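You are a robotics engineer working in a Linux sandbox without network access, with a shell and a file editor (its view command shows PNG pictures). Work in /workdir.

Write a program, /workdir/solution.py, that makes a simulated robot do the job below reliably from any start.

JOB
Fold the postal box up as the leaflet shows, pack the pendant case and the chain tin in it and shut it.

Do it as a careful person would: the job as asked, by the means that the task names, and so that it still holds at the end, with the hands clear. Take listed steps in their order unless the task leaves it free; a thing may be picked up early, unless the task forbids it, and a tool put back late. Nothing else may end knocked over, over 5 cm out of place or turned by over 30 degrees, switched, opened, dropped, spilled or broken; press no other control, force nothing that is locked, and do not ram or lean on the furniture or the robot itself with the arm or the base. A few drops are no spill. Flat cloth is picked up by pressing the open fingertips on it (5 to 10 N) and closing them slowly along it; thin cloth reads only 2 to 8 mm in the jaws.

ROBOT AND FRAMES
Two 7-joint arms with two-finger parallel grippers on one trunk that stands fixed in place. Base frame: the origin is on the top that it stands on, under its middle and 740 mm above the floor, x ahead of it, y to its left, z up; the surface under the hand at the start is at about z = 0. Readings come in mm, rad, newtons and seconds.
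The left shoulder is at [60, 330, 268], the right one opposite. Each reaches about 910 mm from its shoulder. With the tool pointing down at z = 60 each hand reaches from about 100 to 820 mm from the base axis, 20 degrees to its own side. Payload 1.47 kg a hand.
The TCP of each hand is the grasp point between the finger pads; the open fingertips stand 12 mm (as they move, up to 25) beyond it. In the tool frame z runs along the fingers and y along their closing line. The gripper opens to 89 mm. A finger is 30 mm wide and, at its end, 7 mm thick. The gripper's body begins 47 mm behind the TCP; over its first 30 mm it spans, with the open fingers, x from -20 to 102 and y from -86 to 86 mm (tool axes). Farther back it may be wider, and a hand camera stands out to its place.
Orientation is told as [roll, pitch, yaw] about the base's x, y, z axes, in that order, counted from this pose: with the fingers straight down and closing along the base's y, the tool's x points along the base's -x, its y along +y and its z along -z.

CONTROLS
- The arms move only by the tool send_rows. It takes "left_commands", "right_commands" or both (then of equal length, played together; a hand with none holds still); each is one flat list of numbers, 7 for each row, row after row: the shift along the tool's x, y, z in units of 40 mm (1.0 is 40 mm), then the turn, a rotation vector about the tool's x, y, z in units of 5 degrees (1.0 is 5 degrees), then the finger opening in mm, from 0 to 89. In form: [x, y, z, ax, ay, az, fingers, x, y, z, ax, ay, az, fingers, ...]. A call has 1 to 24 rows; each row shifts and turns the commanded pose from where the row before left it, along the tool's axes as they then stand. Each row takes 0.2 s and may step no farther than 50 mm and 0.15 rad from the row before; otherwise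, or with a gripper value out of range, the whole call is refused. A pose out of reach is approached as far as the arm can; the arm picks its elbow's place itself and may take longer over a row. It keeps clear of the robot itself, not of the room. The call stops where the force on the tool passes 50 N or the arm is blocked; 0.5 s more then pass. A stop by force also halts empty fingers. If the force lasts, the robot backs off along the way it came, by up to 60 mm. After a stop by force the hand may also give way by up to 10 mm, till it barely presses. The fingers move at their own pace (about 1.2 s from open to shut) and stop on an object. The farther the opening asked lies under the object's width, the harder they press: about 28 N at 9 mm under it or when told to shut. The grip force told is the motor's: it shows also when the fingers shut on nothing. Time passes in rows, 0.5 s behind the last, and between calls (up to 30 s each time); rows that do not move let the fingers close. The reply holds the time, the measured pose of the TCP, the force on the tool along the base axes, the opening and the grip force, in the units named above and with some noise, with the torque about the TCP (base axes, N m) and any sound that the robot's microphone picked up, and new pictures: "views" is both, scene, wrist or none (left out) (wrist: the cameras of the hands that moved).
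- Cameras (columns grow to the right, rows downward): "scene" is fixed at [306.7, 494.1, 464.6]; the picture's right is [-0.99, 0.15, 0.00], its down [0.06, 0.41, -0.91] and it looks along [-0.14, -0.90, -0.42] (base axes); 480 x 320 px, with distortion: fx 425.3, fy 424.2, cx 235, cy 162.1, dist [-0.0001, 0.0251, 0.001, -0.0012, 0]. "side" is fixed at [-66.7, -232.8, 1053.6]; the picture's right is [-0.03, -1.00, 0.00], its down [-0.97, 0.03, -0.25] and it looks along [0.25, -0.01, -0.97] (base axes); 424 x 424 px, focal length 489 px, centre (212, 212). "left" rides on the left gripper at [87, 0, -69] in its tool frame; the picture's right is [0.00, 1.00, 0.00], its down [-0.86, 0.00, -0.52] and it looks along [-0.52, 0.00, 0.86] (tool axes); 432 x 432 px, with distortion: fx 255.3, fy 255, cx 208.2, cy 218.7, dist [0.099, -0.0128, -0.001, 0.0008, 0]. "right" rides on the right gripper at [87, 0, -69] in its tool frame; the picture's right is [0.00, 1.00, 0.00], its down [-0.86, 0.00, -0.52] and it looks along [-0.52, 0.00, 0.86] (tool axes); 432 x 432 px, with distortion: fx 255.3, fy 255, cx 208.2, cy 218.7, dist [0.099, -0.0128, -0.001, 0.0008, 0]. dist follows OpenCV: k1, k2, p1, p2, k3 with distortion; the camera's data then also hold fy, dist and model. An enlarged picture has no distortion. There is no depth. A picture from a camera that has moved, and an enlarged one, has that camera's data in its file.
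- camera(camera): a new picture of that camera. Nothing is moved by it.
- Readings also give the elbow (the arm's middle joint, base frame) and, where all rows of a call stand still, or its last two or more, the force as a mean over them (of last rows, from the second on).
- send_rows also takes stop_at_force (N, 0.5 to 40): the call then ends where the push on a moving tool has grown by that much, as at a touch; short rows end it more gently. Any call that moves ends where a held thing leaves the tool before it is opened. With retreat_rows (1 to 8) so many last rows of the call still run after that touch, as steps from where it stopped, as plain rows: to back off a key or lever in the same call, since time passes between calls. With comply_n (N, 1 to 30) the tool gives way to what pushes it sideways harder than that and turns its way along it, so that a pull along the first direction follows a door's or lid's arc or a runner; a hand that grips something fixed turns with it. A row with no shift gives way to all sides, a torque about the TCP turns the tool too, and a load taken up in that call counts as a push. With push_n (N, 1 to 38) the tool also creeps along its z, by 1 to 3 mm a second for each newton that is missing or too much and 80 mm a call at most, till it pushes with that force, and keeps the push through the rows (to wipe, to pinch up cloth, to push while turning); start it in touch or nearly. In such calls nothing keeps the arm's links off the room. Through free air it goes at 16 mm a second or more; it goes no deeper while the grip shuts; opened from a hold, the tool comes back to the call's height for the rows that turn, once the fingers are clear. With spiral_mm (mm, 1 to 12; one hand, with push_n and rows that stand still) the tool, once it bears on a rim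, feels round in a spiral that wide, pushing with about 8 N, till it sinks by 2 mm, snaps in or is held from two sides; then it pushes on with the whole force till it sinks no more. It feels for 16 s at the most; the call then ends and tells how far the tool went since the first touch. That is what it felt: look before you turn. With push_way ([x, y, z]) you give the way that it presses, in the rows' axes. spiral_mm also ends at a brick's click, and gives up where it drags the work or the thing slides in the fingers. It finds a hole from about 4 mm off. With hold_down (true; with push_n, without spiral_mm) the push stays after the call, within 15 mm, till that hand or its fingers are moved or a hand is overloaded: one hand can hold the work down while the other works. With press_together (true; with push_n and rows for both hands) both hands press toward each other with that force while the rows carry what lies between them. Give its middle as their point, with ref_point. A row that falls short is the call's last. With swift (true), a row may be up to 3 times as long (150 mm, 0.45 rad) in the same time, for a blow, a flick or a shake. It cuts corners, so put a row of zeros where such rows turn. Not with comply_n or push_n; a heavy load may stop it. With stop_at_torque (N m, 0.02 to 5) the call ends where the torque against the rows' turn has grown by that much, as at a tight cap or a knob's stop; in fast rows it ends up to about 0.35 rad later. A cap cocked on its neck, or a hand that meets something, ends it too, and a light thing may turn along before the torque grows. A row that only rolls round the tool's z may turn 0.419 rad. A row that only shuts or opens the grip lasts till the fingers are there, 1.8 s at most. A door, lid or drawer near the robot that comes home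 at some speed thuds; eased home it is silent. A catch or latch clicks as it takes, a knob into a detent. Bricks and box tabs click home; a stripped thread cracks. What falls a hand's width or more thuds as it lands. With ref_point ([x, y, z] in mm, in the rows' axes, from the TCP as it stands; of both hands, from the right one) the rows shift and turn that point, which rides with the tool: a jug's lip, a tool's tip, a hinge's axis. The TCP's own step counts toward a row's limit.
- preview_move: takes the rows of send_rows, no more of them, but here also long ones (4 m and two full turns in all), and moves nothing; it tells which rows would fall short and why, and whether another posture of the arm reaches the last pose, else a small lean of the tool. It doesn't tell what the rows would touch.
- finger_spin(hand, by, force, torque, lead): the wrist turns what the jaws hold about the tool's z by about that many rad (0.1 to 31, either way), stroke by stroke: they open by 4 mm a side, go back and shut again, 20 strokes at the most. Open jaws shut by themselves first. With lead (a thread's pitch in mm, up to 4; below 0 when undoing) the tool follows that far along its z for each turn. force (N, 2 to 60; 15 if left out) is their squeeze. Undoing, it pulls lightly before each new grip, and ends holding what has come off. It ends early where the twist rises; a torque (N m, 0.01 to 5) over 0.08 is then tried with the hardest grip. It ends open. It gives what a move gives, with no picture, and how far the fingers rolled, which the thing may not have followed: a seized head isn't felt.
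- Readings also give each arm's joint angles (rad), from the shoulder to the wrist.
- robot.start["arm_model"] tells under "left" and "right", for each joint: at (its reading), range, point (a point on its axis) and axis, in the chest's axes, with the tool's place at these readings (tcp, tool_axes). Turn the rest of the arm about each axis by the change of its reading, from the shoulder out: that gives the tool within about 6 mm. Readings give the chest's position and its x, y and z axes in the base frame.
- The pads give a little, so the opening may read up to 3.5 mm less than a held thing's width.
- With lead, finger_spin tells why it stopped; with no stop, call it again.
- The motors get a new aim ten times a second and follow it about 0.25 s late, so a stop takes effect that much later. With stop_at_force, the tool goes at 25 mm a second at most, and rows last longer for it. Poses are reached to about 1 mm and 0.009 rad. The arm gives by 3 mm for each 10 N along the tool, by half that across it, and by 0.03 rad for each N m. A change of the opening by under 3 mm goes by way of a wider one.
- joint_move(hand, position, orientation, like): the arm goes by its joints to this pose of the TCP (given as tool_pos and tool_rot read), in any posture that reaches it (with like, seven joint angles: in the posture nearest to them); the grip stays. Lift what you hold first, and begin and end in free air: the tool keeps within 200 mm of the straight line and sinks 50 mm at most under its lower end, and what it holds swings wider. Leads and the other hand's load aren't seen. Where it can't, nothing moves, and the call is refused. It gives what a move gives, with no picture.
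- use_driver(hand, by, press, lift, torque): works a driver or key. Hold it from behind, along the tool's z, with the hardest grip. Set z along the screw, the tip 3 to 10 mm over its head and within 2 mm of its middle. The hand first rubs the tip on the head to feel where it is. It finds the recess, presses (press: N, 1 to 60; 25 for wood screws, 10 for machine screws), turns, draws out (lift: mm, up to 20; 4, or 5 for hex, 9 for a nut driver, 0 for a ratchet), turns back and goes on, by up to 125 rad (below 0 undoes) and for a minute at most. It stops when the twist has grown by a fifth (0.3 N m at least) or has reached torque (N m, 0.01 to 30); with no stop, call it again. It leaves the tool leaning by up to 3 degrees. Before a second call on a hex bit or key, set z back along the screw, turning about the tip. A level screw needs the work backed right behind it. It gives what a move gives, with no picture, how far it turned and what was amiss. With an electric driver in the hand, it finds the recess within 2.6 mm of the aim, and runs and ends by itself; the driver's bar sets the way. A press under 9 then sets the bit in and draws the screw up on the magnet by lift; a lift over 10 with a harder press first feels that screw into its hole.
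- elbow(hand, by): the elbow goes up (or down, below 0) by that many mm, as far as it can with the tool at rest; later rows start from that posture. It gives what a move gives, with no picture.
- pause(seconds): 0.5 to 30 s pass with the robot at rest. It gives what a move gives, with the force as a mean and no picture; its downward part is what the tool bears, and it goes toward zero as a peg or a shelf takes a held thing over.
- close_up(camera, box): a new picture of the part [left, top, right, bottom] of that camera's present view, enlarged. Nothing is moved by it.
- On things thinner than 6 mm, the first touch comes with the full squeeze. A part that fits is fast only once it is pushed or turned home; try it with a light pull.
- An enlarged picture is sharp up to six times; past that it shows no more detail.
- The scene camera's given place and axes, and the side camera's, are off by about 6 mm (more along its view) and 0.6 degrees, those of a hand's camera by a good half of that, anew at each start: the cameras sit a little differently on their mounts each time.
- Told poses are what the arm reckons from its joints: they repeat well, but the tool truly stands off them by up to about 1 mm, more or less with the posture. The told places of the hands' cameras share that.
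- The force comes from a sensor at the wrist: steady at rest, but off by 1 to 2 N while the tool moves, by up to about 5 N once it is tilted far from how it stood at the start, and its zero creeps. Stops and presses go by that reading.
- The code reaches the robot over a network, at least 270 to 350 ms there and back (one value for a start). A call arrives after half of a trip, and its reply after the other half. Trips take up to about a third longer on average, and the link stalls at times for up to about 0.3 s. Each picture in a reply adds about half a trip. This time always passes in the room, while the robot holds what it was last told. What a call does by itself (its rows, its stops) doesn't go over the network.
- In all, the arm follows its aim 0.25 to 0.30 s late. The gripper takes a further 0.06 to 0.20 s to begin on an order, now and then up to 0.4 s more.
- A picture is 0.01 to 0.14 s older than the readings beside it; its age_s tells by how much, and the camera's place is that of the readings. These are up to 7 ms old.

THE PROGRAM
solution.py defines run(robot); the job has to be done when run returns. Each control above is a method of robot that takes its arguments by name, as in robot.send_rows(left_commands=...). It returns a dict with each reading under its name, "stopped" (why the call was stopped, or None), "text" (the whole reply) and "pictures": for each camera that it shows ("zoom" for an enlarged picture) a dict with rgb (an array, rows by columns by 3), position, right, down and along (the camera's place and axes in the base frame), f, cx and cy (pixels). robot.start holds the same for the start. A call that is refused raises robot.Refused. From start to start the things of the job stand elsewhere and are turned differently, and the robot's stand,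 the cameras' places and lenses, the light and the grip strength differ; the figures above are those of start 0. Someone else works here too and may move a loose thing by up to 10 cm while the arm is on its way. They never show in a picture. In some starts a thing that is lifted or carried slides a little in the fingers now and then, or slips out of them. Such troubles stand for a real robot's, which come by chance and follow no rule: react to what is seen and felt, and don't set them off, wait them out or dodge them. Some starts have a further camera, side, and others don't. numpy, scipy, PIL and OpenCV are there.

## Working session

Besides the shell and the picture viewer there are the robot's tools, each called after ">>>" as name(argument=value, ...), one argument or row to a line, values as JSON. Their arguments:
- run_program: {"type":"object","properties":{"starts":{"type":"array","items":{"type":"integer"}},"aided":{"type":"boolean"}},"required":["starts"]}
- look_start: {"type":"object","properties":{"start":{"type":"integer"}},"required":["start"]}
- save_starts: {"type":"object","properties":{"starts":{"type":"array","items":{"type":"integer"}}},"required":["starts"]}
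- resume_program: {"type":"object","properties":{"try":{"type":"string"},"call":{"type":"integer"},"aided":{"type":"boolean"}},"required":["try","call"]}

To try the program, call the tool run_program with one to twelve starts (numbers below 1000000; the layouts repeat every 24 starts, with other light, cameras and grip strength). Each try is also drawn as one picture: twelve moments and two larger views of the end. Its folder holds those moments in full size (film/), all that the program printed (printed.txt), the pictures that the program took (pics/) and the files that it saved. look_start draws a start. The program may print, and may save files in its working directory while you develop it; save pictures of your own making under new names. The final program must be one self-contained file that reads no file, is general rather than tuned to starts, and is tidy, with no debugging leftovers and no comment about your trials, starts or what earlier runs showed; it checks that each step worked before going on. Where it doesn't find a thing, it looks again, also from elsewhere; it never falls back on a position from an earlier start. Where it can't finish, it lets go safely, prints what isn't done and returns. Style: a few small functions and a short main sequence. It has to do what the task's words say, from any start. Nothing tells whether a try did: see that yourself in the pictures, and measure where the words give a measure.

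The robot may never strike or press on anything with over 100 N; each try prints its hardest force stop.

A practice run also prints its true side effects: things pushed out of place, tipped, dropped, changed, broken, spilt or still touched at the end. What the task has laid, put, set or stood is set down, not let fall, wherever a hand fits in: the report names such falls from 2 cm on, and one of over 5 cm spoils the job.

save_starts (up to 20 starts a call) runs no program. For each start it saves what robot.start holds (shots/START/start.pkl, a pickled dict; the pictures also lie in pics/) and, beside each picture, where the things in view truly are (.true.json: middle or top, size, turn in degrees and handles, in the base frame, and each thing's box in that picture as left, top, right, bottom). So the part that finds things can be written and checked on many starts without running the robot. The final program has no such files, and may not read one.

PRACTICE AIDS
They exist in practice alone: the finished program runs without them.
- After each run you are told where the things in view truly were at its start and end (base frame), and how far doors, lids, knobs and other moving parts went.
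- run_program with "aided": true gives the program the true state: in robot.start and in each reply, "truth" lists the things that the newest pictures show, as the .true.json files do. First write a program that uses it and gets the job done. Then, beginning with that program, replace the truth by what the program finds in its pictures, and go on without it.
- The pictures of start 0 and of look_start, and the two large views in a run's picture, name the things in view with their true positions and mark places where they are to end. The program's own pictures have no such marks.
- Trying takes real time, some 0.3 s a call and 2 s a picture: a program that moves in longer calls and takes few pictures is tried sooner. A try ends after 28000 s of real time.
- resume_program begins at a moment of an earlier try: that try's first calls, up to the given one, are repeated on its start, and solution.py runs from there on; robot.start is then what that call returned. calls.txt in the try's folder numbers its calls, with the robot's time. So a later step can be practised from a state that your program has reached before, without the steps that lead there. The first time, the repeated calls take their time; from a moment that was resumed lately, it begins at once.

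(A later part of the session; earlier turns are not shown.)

```bash
cd /workdir; cat src/6_plan.py src/8_route.py
```

```text
# ---------------------------------------------------------------- planning

FLOOR_SPOTS = [(50, -40, 0), (-50, -40, 0), (50, 95, 0), (-50, 95, 0)]


class Sketch:
    """Stands in for a hand and notes the poses that a step would take it through."""

    def __init__(self):
        self.poses, self.company, self.partner = [], [], None

    def move(self, poses, partner=(), **_):
        for hand, way in ((self, poses), (self.partner, partner)):
            for pose in way:
                hand.poses.append(pose)
                hand.company.append(max(len(hand.partner.poses) - 1, 0))

    def lower(self, pose):
        self.move([pose])

    def grip(self, opening):
        self.move([self.poses[-1].opened(opening)])

    def width(self):
        return self.poses[-1].grip

    def feel(self):
        return self.poses[-1].tip, np.asarray(self.poses[-1].load)

    def press(self, load):
        return np.zeros(3)

    def ignore(self, *_):
        pass

    tare = wait = clasp = check_width = check_support = check_free = ignore


def thin_out(poses):
    """A few poses that span them all, and for each pose the number of the nearest of those."""
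    balls = np.array([hand_at(pose)[0] for pose in poses])
    apart = np.linalg.norm(balls[:, None] - balls, axis=-1).max(axis=-1)
    kept = [int(apart.max(axis=1).argmax())]
    while apart[kept].min(axis=0).max() > 22:
        kept.append(int(apart[kept].min(axis=0).argmax()))
    return [poses[k] for k in kept], apart[kept].argmin(axis=0)


Draft = namedtuple("Draft", "option firsts tracks pairs loaded holder hand_gap")


def draft(act, option):
    """What one way of doing a step asks of the working hand and of the aiding one."""
    work, aid = Sketch(), Sketch()
    work.partner, aid.partner = aid, work
    act(work, aid, **option)
    used = [hand for hand in (work, aid) if hand.poses]
    tracks, nearest = zip(*(thin_out(hand.poses) for hand in used))
    pairs = set()
    if aid.poses:
        pairs = set(enumerate(work.company)) | {(i, j) for j, i in enumerate(aid.company)}
    hand_gap = min((gaps_between(hand_at(work.poses[i]), hand_at(aid.poses[j])).min() for i, j in pairs), default=99)
    loaded = [pose.tip for hand in used for pose in hand.poses if pose.load[2] > 10]
    holder = [hand_at(pose) for pose in aid.poses if pose.load[2] > 10 and pose.tip[2] < 20]
    return Draft(option, [hand.poses[0] for hand in used], tracks, {(nearest[0][i], nearest[1][j]) for i, j in pairs},
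                 loaded, holder, hand_gap)


DRAFTS = {}


def drafts(step):
    key = step.name, repr(step.options)
    if key not in DRAFTS:
        DRAFTS[key] = [d for d in (draft(step.act, option) for option in step.options) if d.hand_gap > 8]
    return DRAFTS[key]


def track_slack(room, hand, track, places, least):
    """For each place of the box, how many mm a hand has to spare all along a track."""
    slack = np.full(len(places), 99.0)
    for pose in track:
        live = np.flatnonzero(slack >= least)
        joints, spare = solve(hand, pose.seen_from(places[live]))
        slack[live] = np.minimum(slack[live], spare * 250)
        fits = slack[live] >= least
        gap = room.arm_gap(hand, body(hand, joints[fits], pose.grip))
        slack[live[fits]] = np.minimum(slack[live[fits]], gap)
    return slack


def track_bodies(hand, track, places):
    return [body(hand, solve(hand, pose.seen_from(places))[0], pose.grip) for pose in track]


def arms_gap(plan, hand, places):
    """Least gap between the two arms during a step; the hands' own gap is settled in the draft."""
    work, aid = (track_bodies(h, track, places) for h, track in zip((hand, OTHER[hand]), plan.tracks))
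    least = np.full(len(places), 99.0)
    for i, j in plan.pairs:
        gaps = gaps_between(work[i], aid[j])
        gaps[:, ARM_PARTS:, ARM_PARTS:] = 99
        least = np.minimum(least, gaps.min(axis=(1, 2)))
    return least


def step_slack(room, step, angles, places, least, enough, barred=()):
    """For each place of the box, the slack of the best way to do a step there, and that way."""
    best, ways, known = np.full(len(places), -99.0), [None] * len(places), {}
    room_slack = np.where(room.box_gap(places, {**angles, **step.result}) >= 2, 99.0, -99.0)
    rim = shape(angles)[1]
    walls = rim[rim[:, 2] > 8], np.zeros((rim[:, 2] > 8).sum())
    fitting = [plan for plan in drafts(step) if all(gaps_between(balls, walls).min(initial=0) > -5 for balls in plan.holder)]
    for plan, hand in product(fitting, HANDS):
        if (step.name, repr(plan.option), hand) in barred:
            continue
        slack = np.minimum(room_slack, room.bearing(places, plan.loaded or [(0, 0, 0)]))
        for h, track in zip((hand, OTHER[hand]), plan.tracks):
            key = h, b"".join(pose.tip.tobytes() + pose.axes.tobytes() for pose in track)
            values = known.setdefault(key, np.full(len(places), np.nan))
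            new = np.isnan(values) & (slack >= least) & (best < enough)
            if new.any():
                values[new] = track_slack(room, h, track, places[new], least)
            slack = np.minimum(slack, np.nan_to_num(values, nan=-99))
        better = np.flatnonzero((slack >= least) & (slack > best + 2) & (best < enough))
        if plan.pairs and len(better):
            slack[better] = np.minimum(slack[better], arms_gap(plan, hand, places[better]))
        for k in better[slack[better] > best[better] + 2]:
            best[k], ways[k] = slack[k], (plan, hand)
    return best, ways


Handle = namedtuple("Handle", "act hand pose")
# The flat blank's middle and its radius of friction, and spots on its right edge with their outward headings.
BLANK_MIDDLE, BLANK_RADIUS = np.array([0, 48, 0]), 144
EDGE_SPOTS = (125, 202, 0), (71.5, 277, 15.7), (136, -88, 0), (83, -155, 0), (110, -127, -90)


def handles(angles):
    """The ways to move the open box: by a pinch on a wall that stands, or else by a fingertip pressed on the blank."""
    spots = [((86.5 * side, 0, 30), 90) for side, name in SIDE_NAME.items() if 70 < angles.get(f"{name} side", 0) < 110]
    if min(angles.get("front wall", 0), angles.get("inner wall", 0)) > 80:
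        spots.append(((0, -68.2, 28), 0))
    poses = [Pose(np.array(spot), tool(camera + flip, lean, camera + flip))
             for (spot, camera), flip, lean in product(spots, (0, 180), (0, 18, -18))]
    if poses:
        return [Handle(slide, hand, pose) for pose, hand in product(poses, HANDS)]
    spots = (0, 0), (0, 190), (0, 97), (0, -50), (0, -105), (65, 0), (-65, 0)
    poses = [on_card(spot, tool(camera, lean, camera)) for spot, camera, lean in product(spots, (0, 90, 180, 270), (0, 22))]
    return [Handle(drag, hand, pose) for pose, hand in product(poses, HANDS)]


def turning(room, place, angle):
    """The handle with the most room that turns the flat blank by this angle, and the places on the way; or None."""
    best, most = None, 12
    for (x, y, out), side in product(EDGE_SPOTS, (1, -1)):
        spot, out = np.array([side * x, y, 0]), 90 + side * (out - 90)
        lever = (spot - BLANK_MIDDLE) @ heading(out + 90)
        pivot = BLANK_MIDDLE - heading(out + 90) * BLANK_RADIUS ** 2 / lever
        yaws = place[2] + np.linspace(0, angle, abs(angle) // 5 + 2)
        places = to_base(place, pivot[None]) - turn(UP, yaws) @ pivot + UP * yaws[:, None]
        gap = min(room.box_gap(places, {}).min(), room.bearing(places, FLOOR_SPOTS + [spot]).min(), 25)
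        for hand, flip, lean in product(HANDS, (0, 180), (0, 20, -20)) if lever * angle > 0 else ():
            pose = on_card(spot + PAD * heading(out), tool(out + flip, lean, out + 90), 0)
            slack = min(gap, track_slack(room, hand, [pose, above(pose)], places, 0).min()) - abs(lean) / 5
            if slack > most:
                best, most = (Handle(nudge, hand, pose), places), slack
    return best


class Roads:
    """The cheapest ways to slide the box from its place to every other place on a lattice."""

    def __init__(self, room, place, angles, least):
        self.handles = handles(angles)
        self.turns = turns = self.handles[0].act is slide
        pitch = 20 if turns else 10
        axes = [p + pitch * np.arange(min(np.ceil((low - p) / pitch), 0) - 1, max((high - p) // pitch, 0) + 2)
                for p, low, high in ((place[0], 60, 520), (place[1], -560, 560))]
        lattice = np.stack(np.meshgrid(*axes, place[2] + 7.5 * np.arange(48 if turns else 1), indexing="ij"), -1)
        box_gap = self.box_gaps(room, lattice, angles, place)
        number = np.where(box_gap > -99, np.cumsum(box_gap > -99).reshape(box_gap.shape) - 1, -1)
        self.places, box_gap = lattice[number >= 0], box_gap[number >= 0]
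        overhang = np.clip(-room.bearing(self.places, np.vstack(shape(angles)[0])), 0, 100)
        count, links = len(self.places), list(self.neighbours(number, pitch))
        starts, ends, lengths = (np.concatenate(part) for part in zip(*links))
        rows, columns, costs = [], [], []
        for layer, handle in enumerate(self.handles, 1):
            track = [handle.pose.opened(45 * turns), above(handle.pose.opened(45 * turns))]
            slack = track_slack(room, handle.hand, track, self.places, least)
            if not turns:
                slack = np.minimum(slack, room.bearing(self.places, [handle.pose.tip]) - 20)
            toll = 1 + overhang / 100 + np.clip(35 - box_gap, 0, 35) ** 2 / 70 + np.clip(20 - slack, 0, 20) / 10
            open_, held = (slack[starts] >= least) & (slack[ends] >= least), np.flatnonzero(slack >= least)
            rows += [starts[open_] + layer * count, held]
            columns += [ends[open_] + layer * count, held + layer * count]
            costs += [(lengths * (toll[starts] + toll[ends]) / 2)[open_], np.full(len(held), 120 + 100 * (handle.pose.axes[2, 2] > -0.99))]
        size = count * (len(self.handles) + 1)
        graph = sparse.csr_matrix((np.concatenate(costs), (np.concatenate(rows), np.concatenate(columns))), (size, size))
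        here = np.linalg.norm(self.places - place, axis=1).argmin()
        cost, self.before = dijkstra(graph, directed=False, indices=here, return_predecessors=True)
        self.cost, self.box_gap = cost[:count], box_gap

    @staticmethod
    def box_gaps(room, lattice, angles, place):
        """The box's gap at each place of the lattice; -99 where it may not be."""
        places = lattice.reshape(-1, 3)
        gaps = np.full(len(places), -99.0)
        live = room.bearing(places, FLOOR_SPOTS) >= min(5, room.bearing(place, FLOOR_SPOTS) - 1)
        least = np.minimum(6, room.box_gap(place, angles) - 1 + np.linalg.norm(places[:, :2] - place[:2], axis=1) / 20)
        live[live] = room.things_gap(to_base(places[live], np.vstack(shape(angles)[0])[::3])).min(axis=1) >= least[live]
        for part in np.array_split(np.flatnonzero(live), 20):
            gaps[part] = room.box_gap(places[part], angles)
        gaps = np.where(gaps >= least, gaps, -99).reshape(lattice.shape[:3])
        gaps[[0, -1]], gaps[:, [0, -1]] = -99, -99
        return gaps

    @staticmethod
    def neighbours(number, pitch):
        for move in product((-1, 0, 1), (-1, 0, 1), (-1, 0, 1) if number.shape[2] > 1 else (0,)):
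            if move > (0, 0, 0):
                beside = np.roll(number, move, axis=(0, 1, 2))
                both = (number >= 0) & (beside >= 0)
                yield number[both], beside[both], np.full(both.sum(), np.linalg.norm(np.multiply(move, (pitch, pitch, 22))))

    def apart(self, places, target):
        """How far places are from a target, in what the handles can make good."""
        turned = (places[..., 2] - target[2] + 180) % 360 - 180
        return np.hypot(np.linalg.norm((places - target)[..., :2], axis=-1), 2 * turned * self.turns)

    def legs(self, goal):
        """The way to one place, as handles with the places that each takes the box through."""
        chain = [goal]
        while self.before[chain[-1]] >= 0:
            chain.append(self.before[chain[-1]])
        legs, last = [], 0
        for layer, index in (divmod(node, len(self.places)) for node in chain[::-1]):
            if layer and not last:
                legs.append((self.handles[layer - 1], []))
            if layer:
                legs[-1][1].append(self.places[index])
            last = layer
        return legs


def dead_end(room, stage, angles, place):
    """Whether the box, folded as far as it can be at this place, is shut off from the rest of its stage."""
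    rest = [step for step in stage if step_slack(room, step, angles, place[None], 3, 3)[0][0] < 3]
    for step in stage:
        angles = angles if step in rest else {**angles, **step.result}
    return bool(rest) and best_place(room, Roads(room, place, angles, 3), [rest], angles, 3, ()) is None


def best_place(room, roads, stages, angles, least, barred):
    """The number of the reachable place at which the most of the coming steps can be done, or None."""
    live = np.flatnonzero(np.isfinite(roads.cost) & (roads.cost > 0) & (roads.box_gap >= min(least, 10)))
    slack, done, later = np.full(len(roads.places), 40.0), 0, angles
    for stage in stages:
        if len(live) > 4000:
            live = live[np.linspace(0, len(live) - 1, 4000).astype(int)]
        slacks = np.array([step_slack(room, step, later, roads.places[live], least, 25, barred)[0] for step in stage])
        count = (slacks >= least).sum(axis=0)
        if not count.any():
            break
        slack[live] = np.minimum(slack[live], np.where(slacks >= least, slacks, 99).min(axis=0))
        live, done = live[count == count.max()], done + count.max()
        if count.max() < len(stage):
            break
        for step in stage:
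            later = {**later, **step.result}
    while done and len(live):
        goal = live[np.argmin(roads.cost[live] - 30 * np.minimum(slack[live], 25))]
        if roads.turns or not dead_end(room, stages[0], angles, roads.places[goal]):
            return goal
        live = live[roads.apart(roads.places[live], roads.places[goal]) > 100]
    return None
# ---------------------------------------------------------------- moves through free air

Sweep = namedtuple("Sweep", "seconds balls gaps")


def crowding(gaps):
    """What it costs, in seconds, to pass things at these gaps."""
    near, touching, blocked = (np.clip(limit - gaps, 0, None) for limit in (32, 6, min(-8, gaps[0])))
    return (near ** 2 / 300 + 2 * touching + 40 * blocked).sum()


class Airway:
    """The postures that one arm may stop at: its present one, its goal if any, and high ones round its column."""

    def __init__(self, room, box, hand, joints, grip, goal):
        self.room, self.box, self.hand, self.grip, self.sweeps = room, box, hand, grip, {}
        ends = [joints] + ([] if goal is None else [goal])
        tools = [link_frames(hand, end)[-1] for end in ends]
        raised = [solve(hand, Pose(tcp + axes[:, 2] * tip_length(0) + UP * height, axes)) for tcp, axes in tools for height in (60, 130)]
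        around = [solve(hand, Pose(SHOULDER[hand] * [1, 1, 0] + 265 * heading(a) + UP * 250, tool(a)))[0] for a in range(-90, 91, 30)]
        self.postures = ends + [posture for posture, spare in raised if spare > 0]
        self.postures += [np.r_[posture[:6], end[6]] for posture in around for end in ends]

    def sweep(self, start, end):
        """The time that a move between two postures takes, the room that it sweeps, and its gaps to the room."""
        if (start, end) not in self.sweeps:
            a, b = self.postures[start], self.postures[end]
            joints = np.linspace(a, b, int(np.max(abs(b - a) * [16, 16, 10, 12, 6, 6, 4])) + 1 + (start != end))
            balls, tcp = body(self.hand, joints, self.grip), link_frames(self.hand, joints)[-1][0]
            gaps = np.minimum(self.room.arm_gap(self.hand, balls), gaps_between(balls, self.box).min(axis=(1, 2)))
            direct = np.linalg.norm(tcp - np.linspace(tcp[0], tcp[-1], len(tcp)), axis=1).max() < 140
            direct &= tcp[:, 2].min() > tcp[[0, -1], 2].min() - 25
            self.sweeps[start, end] = Sweep(self.seconds(start, end) if direct else np.inf, balls, gaps)
        return self.sweeps[start, end]

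    def seconds(self, start, end):
        return (start != end) * (1.5 + abs(self.postures[end] - self.postures[start]).max())

    def gaps_to(self, start, end, balls):
        return gaps_between(self.sweep(start, end).balls, balls).min(axis=(1, 2))

    def out_of_the_way(self, bodies):
        """The numbers of the high postures that keep clear of all these bodies."""
        high = np.array([k for k in range(len(self.postures)) if self.sweep(k, k).balls[0][..., 2].min() > 200])
        gaps = np.array([min([self.sweep(k, k).gaps[0] + 25] + [self.gaps_to(k, k, balls)[0] for balls in bodies]) for k in high])
        return high[gaps >= min(45, gaps.max())]


def route(airways, accepted):
    """Moves (hand, number of a posture), one arm at a time, till each arm is in one of its accepted postures."""

    def ahead(state):
        return sum(min(airways[hand].seconds(at, end) for end in accepted[hand]) for hand, at in zip(HANDS, state))

    def toll(hand, start, end, other_at):
        own, other = airways[hand].sweep(start, end), airways[OTHER[hand]].sweep(other_at, other_at)
        return own.seconds + crowding(np.minimum(own.gaps, airways[hand].gaps_to(start, end, other.balls)))

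    queue, settled = [(0.0, 0.0, (0, 0), (), None)], set()
    while queue:
        _, cost, state, moves, untried = heapq.heappop(queue)
        if state in settled:
            continue
        if untried:
            cost += toll(*untried)
            heapq.heappush(queue, (cost + ahead(state), cost, state, moves, ()))
        elif ahead(state) == 0:
            return moves, cost
        else:
            settled.add(state)
            for k, hand in enumerate(HANDS):
                for end in set(range(len(airways[hand].postures))) - {state[k]}:
                    after = state[:k] + (end,) + state[k + 1:]
                    hope = cost + airways[hand].seconds(state[k], end) + ahead(after)
                    heapq.heappush(queue, (hope, cost, after, moves + ((hand, end),), (hand, state[k], end, state[1 - k])))


def travel(arms, room, box, tracks):
    """Brings each hand to the first pose of its track, and a hand without one out of the other's way."""
    airways, accepted = {}, {}
    for hand in HANDS:
        if hand in tracks and hand != arms.carrier and tracks[hand][0].grip < arms.aims[hand].grip - 3:
            arms.grip(hand, tracks[hand][0].grip)
        goal = solve(hand, tracks[hand][0])[0] if hand in tracks else None
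        airways[hand] = Airway(room, (box, np.zeros(len(box))), hand, arms.read(hand, "joint angles"), arms.pose(hand).grip, goal)
        accepted[hand] = [1]
    for hand in set(HANDS) - set(tracks):
        busy = [body(OTHER[hand], solve(OTHER[hand], pose)[0], pose.grip) for pose in tracks.get(OTHER[hand], ())]
        accepted[hand] = airways[hand].out_of_the_way(busy)
    moves, cost = route(airways, accepted)
    if cost > 400:
        raise Upset("there is no free way for the arms")
    for hand, number in moves:
        joints = airways[hand].postures[number]
        goal = (tracks[hand][0].tcp, tracks[hand][0].axes) if hand in tracks and number == 1 else link_frames(hand, joints)[-1]
        arms.swing(hand, *goal, joints)
```

```bash
cd /workdir; cat src/7_drive.py
```

```text
# ---------------------------------------------------------------- driving the arms

Aim = namedtuple("Aim", "tcp axes grip")
MOST_ROWS = 24


def spin_between(start, goal):
    return Rotation.from_matrix(start.axes.T @ goal.axes).as_rotvec(degrees=True)


def spread_out(start, goals, step, swing):
    """One aim for each row, leading through the goals by at most `step` mm and `swing` degrees a row."""
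    aims = []
    for goal in goals:
        shift, spin = goal.tcp - start.tcp, spin_between(start, goal)
        count = int(np.ceil(max(np.linalg.norm(shift) / step, np.linalg.norm(spin) / swing, 1) - 1e-6))
        aims += [Aim(start.tcp + shift * part, start.axes @ Rotation.from_rotvec(spin * part, degrees=True).as_matrix(), goal.grip)
                 for part in np.arange(1, count + 1) / count]
        start = goal
    return aims


class Arms:
    """Moves the arms in the base frame, and keeps what they were last told and what they last read."""

    def __init__(self, robot):
        self.robot, self.reading = robot, robot.start
        self.aims = {hand: self.measured(hand) for hand in HANDS}
        self.carrier = None

    def read(self, hand, what):
        return np.array(self.reading[f"{hand}_{what}"], float)

    def measured(self, hand):
        axes = Rotation.from_euler("xyz", self.read(hand, "tool_rot")).as_matrix() @ TOOL_DOWN
        return Aim(self.read(hand, "tool_pos"), axes, float(np.clip(self.read(hand, "opening"), 0, 89)))

    def pose(self, hand):
        tcp, axes, grip = self.measured(hand)
        return Pose(tcp + axes[:, 2] * tip_length(grip), axes, grip)

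    def call(self, control, **arguments):
        """Runs one control and tells why it stopped; after a stop the arms aim at where they are."""
        try:
            self.reading = getattr(self.robot, control)(**arguments)
        except self.robot.Refused as refusal:
            raise Upset(f"a move was refused: {refusal}") from None
        stopped = self.reading["stopped"]
        if stopped:
            self.aims = {hand: self.measured(hand)._replace(grip=self.aims[hand].grip) for hand in HANDS}
        return stopped

    def send(self, rows, **options):
        """Sends one call of aims, equally many for each hand."""
        for hand, aims in rows.items():
            starts, self.aims[hand] = [self.aims[hand]] + aims, aims[-1]
            options[f"{hand}_commands"] = [float(number) for start, aim in zip(starts, aims) for number in (
                *start.axes.T @ (aim.tcp - start.tcp) / 40, *spin_between(start, aim) / 5, aim.grip * (hand != self.carrier))]
        return self.call("send_rows", views="none", **options)

    def follow(self, ways, step=40, swing=7.5):
        """Leads the hands through their aims. Card that slips out of a loose pinch is no reason to give up."""
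        slips = 0
        while ways:
            rows = {hand: spread_out(self.aims[hand], way, step, swing) for hand, way in ways.items()}
            done = min(max(map(len, rows.values())), MOST_ROWS)
            ends = {hand: rows[hand][-1] if hand in rows else self.aims[hand] for hand in HANDS}
            stopped = self.send({hand: (aims + aims[-1:] * done)[:done] for hand, aims in rows.items()})
            ways = {hand: aims[done:] for hand, aims in rows.items() if aims[done:]}
            if stopped:
                slips += 1
                if "held thing" not in stopped or self.carrier or slips > 3:
                    raise Upset(stopped)
                lead = max(rows, key=lambda hand: len(rows[hand]))
                done = 1 + np.argmin([np.linalg.norm(aim.tcp - self.aims[lead].tcp) for aim in rows[lead][:done]])
                ways = {hand: rows.get(hand, [])[done:] or [ends[hand]] for hand in HANDS}

    def grip(self, hand, opening):
        self.follow({hand: [self.aims[hand]._replace(grip=opening)]})

    def swing(self, hand, tcp, axes, joints):
        """Takes an arm by its joints to a pose in free air; if the robot will not, by rows along the same way."""
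        goal, orientation = Aim(tcp, axes, self.aims[hand].grip), Rotation.from_matrix(axes @ TOOL_DOWN).as_euler("xyz")
        try:
            stopped = self.call("joint_move", hand=hand, position=tcp.tolist(), orientation=orientation.tolist(), like=joints.tolist())
        except Upset:
            way = zip(*link_frames(hand, np.linspace(self.read(hand, "joint angles"), joints, 10)[1:-1])[-1])
            self.follow({hand: [Aim(*frame, goal.grip) for frame in way] + [goal]}, step=25)
            stopped = np.linalg.norm(self.measured(hand).tcp - tcp) > 8 and "the arm falls short"
        if stopped:
            raise Upset(stopped)
        self.aims[hand] = goal

    def stand_clear(self):
        """Loosens any pinch and lifts both hands off the work."""
        for hand in sorted(HANDS, key=lambda hand: -self.pose(hand).tip[2]):
            pose = self.pose(hand)
            if pose.tip[2] < HOVER - 25:
                if pose.grip > self.aims[hand].grip + 1.5 and hand != self.carrier:
                    self.grip(hand, min(pose.grip + 25, 89))
                    pose = pose._replace(grip=self.aims[hand].grip)
                self.follow({hand: [Aim(above(pose).tcp, pose.axes, self.aims[hand].grip)]}, step=12)


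class Hand:
    """One hand as the steps use it: in the frame of the box or of a thing."""

    def __init__(self, arms, name, place):
        self.arms, self.name, self.place = arms, name, np.array(place, float)
        self.spin, self.zero = turn(UP, place[2]), np.zeros(3)

    def aim(self, pose, hand):
        pose = pose.seen_from(self.place)
        return Aim(pose.tcp - compliance(hand, self.arms.read(hand, "joint angles")) @ pose.load, pose.axes, pose.grip)

    def move(self, poses, partner=(), **pace):
        """Goes through poses, pressing on as far as their loads bend the arm; the other hand may go along."""
        ways = {self.name: poses, OTHER[self.name]: partner}
        self.arms.follow({hand: [self.aim(pose, hand) for pose in way] for hand, way in ways.items() if way}, **pace)

    def lower(self, pose):
        """Goes to a pose, or till it touches something."""
        aims = spread_out(self.arms.aims[self.name], [self.aim(pose, self.name)], 4, 2)
        self.arms.send({self.name: aims[:MOST_ROWS]}, stop_at_force=4)

    def grip(self, opening):
        if self.arms.carrier == self.name:
            self.arms.carrier = None
        self.arms.grip(self.name, opening)

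    def clasp(self, width):
        """Shuts on a thing of this width, and keeps shut till the next grip."""
        self.grip(0)
        self.check_width(width, 6)
        self.arms.carrier = self.name

    def width(self):
        return self.arms.pose(self.name).grip

    def check_width(self, width, tolerance):
        if abs(self.width() - width) > tolerance:
            raise Upset("the fingers do not hold what they should")

    def check_support(self, least):
        if self.feel()[1][2] < least:
            raise Upset("the fingertip found nothing to press on")

    def check_free(self):
        if np.linalg.norm(self.arms.read(self.name, "force")) > 12:
            raise Upset("a finger came down on something")

    def tare(self):
        self.zero = self.arms.read(self.name, "force")

    def feel(self):
        """Where the fingertips are, and the force that they bear."""
        tip = self.arms.pose(self.name).tip - self.place * [1, 1, 0]
        return tip @ self.spin, (self.arms.read(self.name, "force") - self.zero) @ self.spin

    def press(self, load):
        """Corrects the aim till the tool bears this load, and tells by how much."""
        start = self.arms.aims[self.name].tcp
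        for _ in range(3):
            missing = self.spin @ (load - self.feel()[1])
            if np.linalg.norm(missing) < 1.6 + np.linalg.norm(load) / 14:
                break
            aim, give = self.arms.aims[self.name], compliance(self.name, self.arms.read(self.name, "joint angles"))
            self.arms.follow({self.name: [aim._replace(tcp=aim.tcp - give @ missing)]}, step=4)
        return (self.arms.aims[self.name].tcp - start) @ self.spin

    def wait(self, seconds):
        self.arms.call("pause", seconds=seconds)
```

```bash
cd /workdir; cat src/9_job.py; cat tail.py
```

```text
# ---------------------------------------------------------------- keeping track

class Sight:
    """What is known of the room, the box and the things, and the looks that keep it true."""

    def __init__(self, arms):
        self.arms, self.tracker = arms, Tracker()
        self.room, self.place, self.angles, self.board, self.things = None, None, {}, None, {}
        self.colours, self.locked = {}, set()

    def pictures(self):
        return [(hand, self.arms.robot.camera(camera=hand)["pictures"][hand]) for hand in HANDS]

    def views(self, pictures=None):
        return [View(hand, picture, self.colours[hand], self.tracker.mount(hand)) for hand, picture in pictures or self.pictures()]

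    def survey(self):
        """Maps the table from high postures; these are safe before anything is known."""
        order = sorted(HANDS, key=lambda hand: self.arms.pose(hand).tip[1] * np.sign(SHOULDER[hand][1]))
        pictures = []
        for lookouts in ((230, -90), (230, 0), (230, 90)), ((150, 45), (300, -45)):
            for (y, camera), hand in product(lookouts, order):
                pose = Pose(np.array([310, y * np.sign(SHOULDER[hand][1]), 318]), tool(camera * np.sign(SHOULDER[hand][1])), 89)
                self.arms.swing(hand, pose.tcp, pose.axes, solve(hand, pose)[0])
                pictures += self.pictures() if hand == order[-1] else []
            self.colours = {hand: table_colour([picture for camera, picture in pictures if camera == hand]) for hand in HANDS}
            views = self.views(pictures)
            guess = search_box(views, {}, range(-180, 180, 5))
            if guess is not None and self.recognise(views, [guess]):
                self.board = search_board(views)
                self.room = Room(views, footprint(shape({})[0], self.place), self.board)
                self.spot_things(views)
                return
        raise Failure("the flat box is not to be seen")

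    def obstacle(self):
        return to_base(self.place, box_points(self.angles))

    def peer(self, spot, camera):
        """Views from high above a spot, with the camera near the given heading if there is room for that."""
        offsets = np.array(list(product((0, -70, 70), (0, -70, 70), range(-180, 180, 30))), float)
        places, pose = offsets + [spot[0], spot[1], camera], Pose(UP * 240, tool(0), 80)
        liking = -np.linalg.norm(offsets * [1, 1, 0.6], axis=1) / 10
        scores = np.array([np.minimum(track_slack(self.room, hand, [pose], places, 0), 30) * 2 + liking for hand in HANDS])
        k, best = np.unravel_index(scores.argmax(), scores.shape)
        if scores.max() > 0:
            travel(self.arms, self.room, self.obstacle(), {HANDS[k]: [pose.seen_from(places[best])]})
            self.arms.grip(HANDS[k], pose.grip)
        return self.views()

    def recognise(self, views, guesses, unsure=None):
        """Fits the box to the views, starting from the best guess; tells whether they bear the fit out."""
        angles = {**self.angles, **(unsure or {})}
        place = max(guesses, key=lambda guess: np.subtract(*agreement(views, self.tracker.fit(views, guess, angles, reaches=(16, 8))[0], angles))) \
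            if len(guesses) > 1 else guesses[0]
        if unsure:
            place = self.tracker.fit(views, place, angles, list(unsure), reaches=(16, 8, 4))[0]
            for names in [list(unsure)[:2], *zip(unsure), *zip(unsure)]:
                angles = gauge(views, place, angles, names)
        loose = [name for name, angle in angles.items() if angle and name not in self.locked]
        place, angles, doubt = self.tracker.fit(views, place, angles, loose)
        good, bad = agreement(views, place, angles)
        if doubt > 4 or good < max(15, 2.5 * bad):
            return False
        self.place, self.angles, _ = self.tracker.fit(views, place, angles, loose, reaches=(3,), learn=True)
        return True

    def lacking(self, proof):
        return [name for name, least in proof.items() if self.angles[name] < least]

    def follow_box(self, guesses=None, unsure=None, proof=None):
        """Finds the box where it is expected, or else by looks from several sides.
        That a fold falls short of its proof is believed only after two such looks."""
        guesses, before = guesses or [self.place], self.angles
        if self.recognise(self.views(), guesses, unsure) and not self.lacking(proof or {}):
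            return
        views, (x, y, yaw) = [], guesses[-1]
        for k, (dx, dy, camera) in enumerate(((0, 0, 0), (0, 0, 90), (0, 0, -90), (0, 150, 45), (0, -150, -45))):
            views += self.peer((x + dx, y + dy), camera)
            self.angles = before
            found = search_box(views, {**before, **(unsure or {})}, yaw + np.arange(-60, 61, 5))
            if self.recognise(views, guesses + ([] if found is None else [found]), unsure) and (k or not self.lacking(proof or {})):
                return
        raise Failure("the box is not to be seen")

    def spot_things(self, views, things=THINGS):
        """Notes the things that these views show, and returns the last one's place."""
        allowed = (self.room.support > 0) & (fixture_gap(GRID) > 5)
        for thing in things:
            place = search_thing(views, thing, allowed)
            if place is not None:
                self.things[thing.name] = place
        return place

    def find_thing(self, thing):
        """Looks for a thing where it last was, round there, on the board and all over the table."""
        known = [place[:2] for place in (self.things.pop(thing.name, None), self.board, self.place) if place is not None]
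        spots = known + [known[0] + 110 * heading(a)[:2] for a in (0, 90, 180, 270)] + list(product((180, 380), (-550, -200, 200, 550)))
        for k, spot in enumerate(spots):
            if self.spot_things(self.peer(spot, 70 * k), [thing]) is not None:
                return
        raise Failure(f"the {thing.name} is not to be seen")

    def floor_under(self, place):
        on_board = self.board is not None and footprint([BOARD], self.board)[cells(place)]
        return BOARD[0, 2] if on_board else CARD * footprint(shape(self.angles)[0], self.place)[cells(place)]


# ---------------------------------------------------------------- the job

Destination = namedtuple("Destination", "cost roads goal leeway")


class Moved(Upset):
    """Something is no longer where it was."""


class Short(Upset):
    """A fold has not come far enough."""


class Job:
    """Works through the stages, and moves the box whenever the next step has no room."""

    def __init__(self, robot):
        self.arms = Arms(robot)
        self.sight = Sight(self.arms)
        self.stages = [list(stage) for stage in STAGES]
        self.barred, self.moves = set(), 0

    def approach(self, plan, hand, place):
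        """Brings the hands to where a plan begins, given the place of its frame."""
        tracks = {h: [pose.seen_from(place) for pose in [first] + track] for h, first, track in zip((hand, OTHER[hand]), plan.firsts, plan.tracks)}
        travel(self.arms, self.sight.room, self.sight.obstacle(), tracks)

    def approach_box(self, plan, hand):
        before = self.sight.place
        self.approach(plan, hand, before)
        self.sight.follow_box()
        if np.linalg.norm((self.sight.place - before) * [1, 1, 3]) > 15:
            raise Moved("the box has been moved")
        if self.far_from(plan, hand):
            self.approach(plan, hand, self.sight.place)

    def far_from(self, plan, hand):
        return any(np.linalg.norm(hand_at(first.seen_from(self.sight.place))[0][-5:] - hand_at(self.arms.pose(h))[0][-5:], axis=1).max() > 35
                   for h, first in zip((hand, OTHER[hand]), plan.firsts))

    def act(self, act, option, hand, place):
        act(Hand(self.arms, hand, place), Hand(self.arms, OTHER[hand], place), **option)

    def picks(self, thing):
        """For each hand and lean with which a thing can be picked up, the best plan for that."""
        sight = self.sight
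        place, ways = sight.things[thing.name], {}
        others = [(30.0, footprint([other.outline], sight.things[other.name])) for other in THINGS if other is not thing and other.name in sight.things]
        room = sight.room.with_loose(*others, *((panel[:, 2].max(), footprint([panel], sight.place)) for panel in shape(sight.angles)[0] if panel[:, 2].max() > 9))
        options = varied([dict(width=thing.width, floor=sight.floor_under(place))], lean=(0, -15, 12, -28, 20, 26), camera=range(0, 360, 90 if len(thing.yaws) > 1 else 30))
        for plan, hand in product((draft(pick_up, option) for option in options), HANDS):
            slack = min(track_slack(room, hand, plan.tracks[0], place[None], 0)[0], 30)
            if slack > ways.get((hand, plan.option["lean"]), (3,))[0]:
                ways[hand, plan.option["lean"]] = slack, plan
        best = max([slack for slack, _ in ways.values()], default=0)
        return {key: plan for key, (slack, plan) in ways.items() if slack >= min(best, 12)}

    def unusable(self):
        """The ways of doing steps that have failed here, or whose grasp cannot pick their thing up."""
        barred = set(self.barred)
        for step in (step for stage in self.stages for step in stage if step.thing and step.name in self.sight.things):
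            picks = self.picks(step.thing)
            barred |= {(step.name, repr(option), hand) for option, hand in product(step.options, HANDS) if (hand, option["lean"]) not in picks}
        return barred

    def fetch(self, thing, hand, lean):
        """Picks a thing up, and notes how to put it back."""
        sight = self.sight
        plan, before = self.picks(thing)[hand, lean], sight.things[thing.name]
        self.approach(plan, hand, before)
        self.arms.grip(hand, plan.firsts[0].grip)
        seen = sight.spot_things([view for view in sight.views() if view.camera == hand], [thing]) is not None
        if not seen:
            sight.find_thing(thing)
        place = sight.things[thing.name]
        place[2] = before[2] + (place[2] - before[2] + 45) % 90 - 45
        if np.linalg.norm(place - before) > 20:
            raise Moved(f"the {thing.name} has been moved")
        if not seen:
            self.approach(plan, hand, place)
        self.put_back = partial(self.lay_back, plan, hand, place)
        self.act(pick_up, plan.option, hand, place)

    def lay_back(self, plan, hand, place):
        self.approach(plan, hand, place)
        self.act(partial(set_down, spot=(0, 0)), plan.option, hand, place)

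    def do(self, step, plan, hand):
        sight = self.sight
        if step.thing:
            self.fetch(step.thing, hand, plan.option["lean"])
        self.approach_box(plan, hand)
        self.unsure = step.result
        self.act(step.act, plan.option, hand, sight.place)
        sight.follow_box(unsure=step.result, proof=step.proof)
        self.unsure = {}
        for name in sight.lacking(step.proof):
            raise Short(f"the {name} is not folded far enough")
        sight.angles.update(step.locks)
        sight.locked.update(step.locks)
        sight.things.pop(step.name, None)
        self.stages[0].remove(step)

    def shift(self, handle, places):
        """Moves the box through these places by one handle."""
        sight = self.sight
        places = np.array(places[:9] if handle.act is drag else places)

        def option():
            offsets = (places - sight.place) @ turn(UP, sight.place[2])
            return dict(pose=handle.pose, places=offsets * [1, 1, handle.act is not drag])

        self.approach_box(draft(handle.act, option()), handle.hand)
        start = sight.place
        self.act(handle.act, option(), handle.hand, start)
        sight.follow_box([start + (places[-1] - start) * part for part in ((1,) if handle.act is slide else (0.4, 0.6, 1, 0.8))])
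        if np.linalg.norm(sight.place - start) < np.linalg.norm(places[-1] - start) / 5 - 2:
            raise Upset("the box does not follow")

    def destination(self, start, slack):
        """The best place for the coming steps, with more than this slack, that the box can be slid to, or None."""
        sight, barred, roads = self.sight, self.unusable() - self.barred, {}
        for least, toll in (14, 0), (9, 200), (6, 400), (3, 600):
            if least <= slack + 1:
                break
            leeway = 8 if least > 8 else 3
            roads[leeway] = roads.get(leeway) or Roads(sight.room, start, sight.angles, leeway)
            goal = best_place(sight.room, roads[leeway], self.stages, sight.angles, least, barred)
            if goal is not None:
                return Destination(roads[leeway].cost[goal] + toll, roads[leeway], goal, leeway)
        return None

    def turn_blank(self, cost, slack):
        """Turns the flat blank if that gives a cheaper way on than this; tells whether it did."""
        best = None
        for angle, sense in product((8, 15, 22, 30, 37, 45, 60), (1, -1)):
            toll = 300 + 5 * angle
            way = toll + 300 < cost and turning(self.sight.room, self.sight.place, angle * sense)
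            after = way and self.destination(way[1][-1], slack)
            if after and toll + after.cost < cost:
                best, cost = way, toll + after.cost
        if best:
            self.shift(*best)
        return best is not None

    def make_room(self, slack):
        """Moves the box toward where the coming steps have more slack; tells whether there is such a place."""
        sight = self.sight
        found = self.destination(sight.place, slack)
        if not any(sight.angles.values()) and self.turn_blank(found.cost if found else np.inf, slack):
            return True
        if found is None:
            return False
        _, roads, goal, leeway = found
        target, self.barred = roads.places[goal], set()
        for _ in range(14):
            self.shift(*roads.legs(goal)[0])
            if roads.apart(sight.place, target) < 9:
                break
            roads = Roads(sight.room, sight.place, sight.angles, leeway)
            goal = np.argmin(np.where(np.isfinite(roads.cost), roads.apart(roads.places, target), np.inf))
            if roads.cost[goal] == 0:
                break
        return True

    def advance(self):
        """Does one step of the present stage, or else moves the box."""
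        sight = self.sight
        for step in self.stages[0]:
            if step.thing and step.name not in sight.things:
                sight.find_thing(step.thing)
        barred = self.unusable() if self.stages[0][0].thing else self.barred
        ways = [(step, *step_slack(sight.room, step, sight.angles, sight.place[None], 3, 25, barred)) for step in self.stages[0]]
        step, (slack,), (way,) = max(ways, key=lambda way: way[1][0])
        if slack < 8 and self.moves < 6 and sight.angles.get("lid", 0) < 45:
            self.moves += 1
            if self.make_room(slack):
                return
        if slack < 3:
            raise Failure(f"there is no room for the {step.name}")
        try:
            self.do(step, *way)
        except (Moved, Short):
            raise
        except Upset:
            self.barred.add((step.name, repr(way[0].option), way[1]))
            raise
        self.moves = 0

    def recover(self):
        """Gets the hands free after an upset, and looks at what has come of it."""
        self.arms.stand_clear()
        if self.arms.carrier and self.arms.pose(self.arms.carrier).grip > 30:
            self.put_back()
        self.arms.carrier = None
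        self.sight.follow_box(unsure=self.unsure)
        self.unsure = {}

    def work(self):
        self.unsure, upsets, shaken = {}, 0, False
        self.sight.survey()
        while self.stages:
            try:
                if shaken:
                    self.recover()
                shaken = False
                self.advance()
            except Upset as upset:
                print(f"anew: {upset}")
                upsets, shaken = upsets + 1, True
                if upsets > 14:
                    raise Failure("too much has gone wrong") from upset
            self.stages = [stage for stage in self.stages if stage]

    def finish(self):
        """Sets down what is held and takes the hands away."""
        try:
            self.arms.stand_clear()
            if self.arms.carrier:
                self.put_back()
            if self.sight.room:
                travel(self.arms, self.sight.room, self.sight.obstacle(), {})
        except Upset as upset:
            print(f"the hands stay where they are: {upset}")


def run(robot):
    job = Job(robot)
    try:
        job.work()
    except (Failure, Upset) as failure:
        print(f"giving up, {failure}; not done:", ", ".join(step.name for stage in job.stages for step in stage))
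    job.finish()
# ======== development tail ========
import pickle,os,sys,glob,time,traceback,zlib
np.set_printoptions(precision=1,suppress=True,linewidth=200)
class Spy:
    def __init__(s,robot):
        s._r=robot; s.Refused=robot.Refused; s.start=robot.start; s.n=0; s.t=robot.start.get('t',0); s.truth={}; s.f=open('log.txt','w'); s.looks=open('looks.pkl','wb'); s.aided='truth' in robot.start; s.job=None; s.shots=[]
    def say(s,*a): print(f'#{s.n} t{s.t:.0f}',*a,file=s.f,flush=True)
    def __getattr__(s,name):
        def call(**kw):
            s.n+=1
            try: r=getattr(s._r,name)(**kw)
            except s._r.Refused as e: s.say('REFUSED',name,str(e)[:200]); raise
            s.t=r.get('t',s.t)
            if name=='camera':
                for t in r.get('truth',[]): s.truth[t['name'].replace('postal box ','')]=t
                return r
            s.truth={}; o=[]
            pl=s.job.sight.place if s.job.sight.place is not None else np.zeros(3); B=turn(UP,pl[2])
            for h in HANDS:
                if h+'_commands' in kw or kw.get('hand')==h or np.linalg.norm(r[h+'_force'])>6:
                    R=Rotation.from_euler('xyz',r[h+'_tool_rot']).as_matrix()@TOOL_DOWN; g=r[h+'_opening']
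                    e=np.linalg.norm(np.array(r[h+'_tool_pos'])-s.job.arms.aims[h].tcp)
                    o.append(f"{h[0]} {(r[h+'_tool_pos']+R[:,2]*tip_length(g)-pl*[1,1,0])@B} F{r[h+'_force']@B} g{g} e{e:.0f}"+(f" q3={r[h+'_joint angles'][2]:.1f}" if abs(r[h+'_joint angles'][2])>.25 else ''))
            s.say('  ',name[:2],*o,('STOP '+r['stopped'][:110]) if r['stopped'] else '',('HEARD '+str(r['heard'])) if r.get('heard') else '')
            if name=='send_rows' and s.aided and s.__dict__.get('acting') in TRACE:
                T={}
                for c in ('scene','left','right'):
                    for t in s._r.camera(camera=c).get('truth',[]): T[t['name'].replace('postal box ','')]=t
                A=true_state(T)[1]; s.say('      TR',*[f'{short(k)}={A[k]:.0f}' for k in TRACE[s.acting] if k in A])
            return r
        return call
def true_state(T):
    A={('flap' if k=='lid flap' else k.replace('lid wing','wing')):t['now'] for k,t in T.items() if 'now' in t}
    K={'postal box':(0,0),'left side':(-86.5,0),'right side':(86.5,0),'back wall':(0,71.6),'front wall':(0,-71.6)}
    if abs(A.get('back wall',9))<3: K['lid']=(0,122.6)
    a=np.array([K[n] for n in K if n in T]); w=np.array([T[n].get('pivot',T[n].get('centre'))[:2] for n in K if n in T])
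    if len(a)<3: return (np.r_[T['postal box']['centre'][:2],T['postal box']['yaw']] if 'postal box' in T else np.full(3,np.nan)),A
    a0,w0=a-a.mean(0),w-w.mean(0); y=np.degrees(np.arctan2((a0[:,0]*w0[:,1]-a0[:,1]*w0[:,0]).sum(),(a0*w0).sum()))
    return np.r_[w.mean(0)-turn(UP,y)[:2,:2]@a.mean(0),y],A
def short(k): return ''.join(w[0] for w in k.split()) if ' ' in k else k
def wrap(cls,name):
    def deco(f):
        old=getattr(cls,name); setattr(cls,name,lambda s,*a,**k:f(old,s,*a,**k))
    return deco
@wrap(View,'__init__')
def _(old,s,camera,picture,table,mount):
    old(s,camera,picture,table,mount); s.raw=(camera,{**{k:v for k,v in picture.items() if k!='rgb'},'png':cv2.imencode('.png',picture['rgb'])[1]},table)
@wrap(Sight,'recognise')
def _(old,s,views,guesses,unsure=None):
    r=s.arms.robot; before=(dict(s.angles),s.tracker.mounts.copy(),s.tracker.certainty.copy()); ok=old(s,views,guesses,unsure)
    if r.aided and unsure: r.camera(camera='scene')
    tp,A=true_state(r.truth); e=(s.place-tp) if ok else np.full(3,np.nan); e[2]=(e[2]+180)%360-180
    pickle.dump(dict(n=r.n,raw=[v.raw for v in views],guesses=guesses,unsure=unsure,before=before,ok=ok,place=s.place,angles=s.angles,true=(tp,A),T=r.truth),r.looks); r.looks.flush()
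    r.say('LOOK',len(views),'ok' if ok else 'FAIL',s.place,'err',e@turn(UP,tp[2]) if r.aided else '','agree',*(agreement(views,s.place,s.angles) if ok else ()),
          ' '.join(f"{short(k)}={s.angles.get(k,0):.0f}/{A.get(k,np.nan):.0f}" for k in PANELS if unsure and (k in unsure or abs(A.get(k,s.angles.get(k,0))-s.angles.get(k,0))>10)))
    return ok
@wrap(Sight,'spot_things')
def _(old,s,views,things=THINGS):
    r=s.arms.robot; p=old(s,views,things)
    pickle.dump(dict(n=r.n,raw=[v.raw for v in views],things=[t.name for t in things],T=r.truth,found=p),r.looks); r.looks.flush()
    r.say('SPOT',*[(t.name,s.things.get(t.name),r.truth.get(t.name,{}).get('centre'),r.truth.get(t.name,{}).get('yaw')) for t in things],'last',p); return p
@wrap(Job,'act')
def _(old,s,act,option,hand,place):
    s.arms.robot.say('ACT',getattr(act,'func',act).__name__,{k:v for k,v in getattr(act,'keywords',{}).items()},hand,{k:(v[-1] if k=='places' else v.tip if k=='pose' else v) for k,v in option.items()})
    s.arms.robot.acting=getattr(act,'func',act).__name__
    try: old(s,act,option,hand,place)
    finally: s.arms.robot.acting=None
@wrap(Job,'advance')
def _(old,s):
    r=s.arms.robot; g=s.sight; r.say('SNAP',[x.name for x in s.stages[0]])
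    if s.stages[0][0].name in STOP_AT: raise Failure('dev stop')
    if not os.path.exists('room.pkl'): pickle.dump(g.room.__dict__,open('room.pkl','wb'))
    pickle.dump(dict(sight={k:v for k,v in g.__dict__.items() if k not in('arms','tracker','room')},tracker=g.tracker.__dict__,stages=[[x.name for x in st] for st in s.stages],
                     aims={h:tuple(a) for h,a in s.arms.aims.items()},reading={k:v for k,v in s.arms.reading.items() if k!='pictures'}),open(f'snap{r.n}.pkl','wb'))
    try: old(s)
    except (Upset,Failure) as e:
        r.say('!!',type(e).__name__,e); r.ups=r.__dict__.get('ups',0)+(not isinstance(e,Moved))
        if r.ups>=MAX_UPSETS: raise Failure('dev limit')
        raise
@wrap(Job,'__init__')
def _(old,s,robot): old(s,robot); robot.job=s
@wrap(Sight,'survey')
def _(old,s):
    r=s.arms.robot
    if r.start.get('t',1)==0: return old(s)
    folder,n=open('/workdir/resume.txt').read().split(); folder=glob.glob(f'/workdir/runs/{folder}*')[0]
    d=pickle.load(open(f'{folder}/snap{n}.pkl','rb')); s.__dict__.update(d['sight']); s.tracker.__dict__.update(d['tracker']); r.n=int(n)
    s.room=Room.__new__(Room); s.room.__dict__.update(pickle.load(open(f'{folder}/room.pkl','rb')))
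    s.arms.aims={h:Aim(*a) for h,a in d['aims'].items()}; s.arms.reading=d['reading']
    by={x.name:x for st in STAGES for x in st}; r.job.stages=[[by[k] for k in st] for st in d['stages']]
MAX_UPSETS=5
TRACE={}
STOP_AT=()
_run=run
def run(robot):
    spy=Spy(robot)
    try: _run(spy)
    except Exception: spy.say(traceback.format_exc()); print('CRASH')
    if spy.aided:
        for c in spy.start['pictures'] if 0 else ('scene','left','right'): spy.camera(camera=c)
        spy.say('END',*true_state(spy.truth))
```

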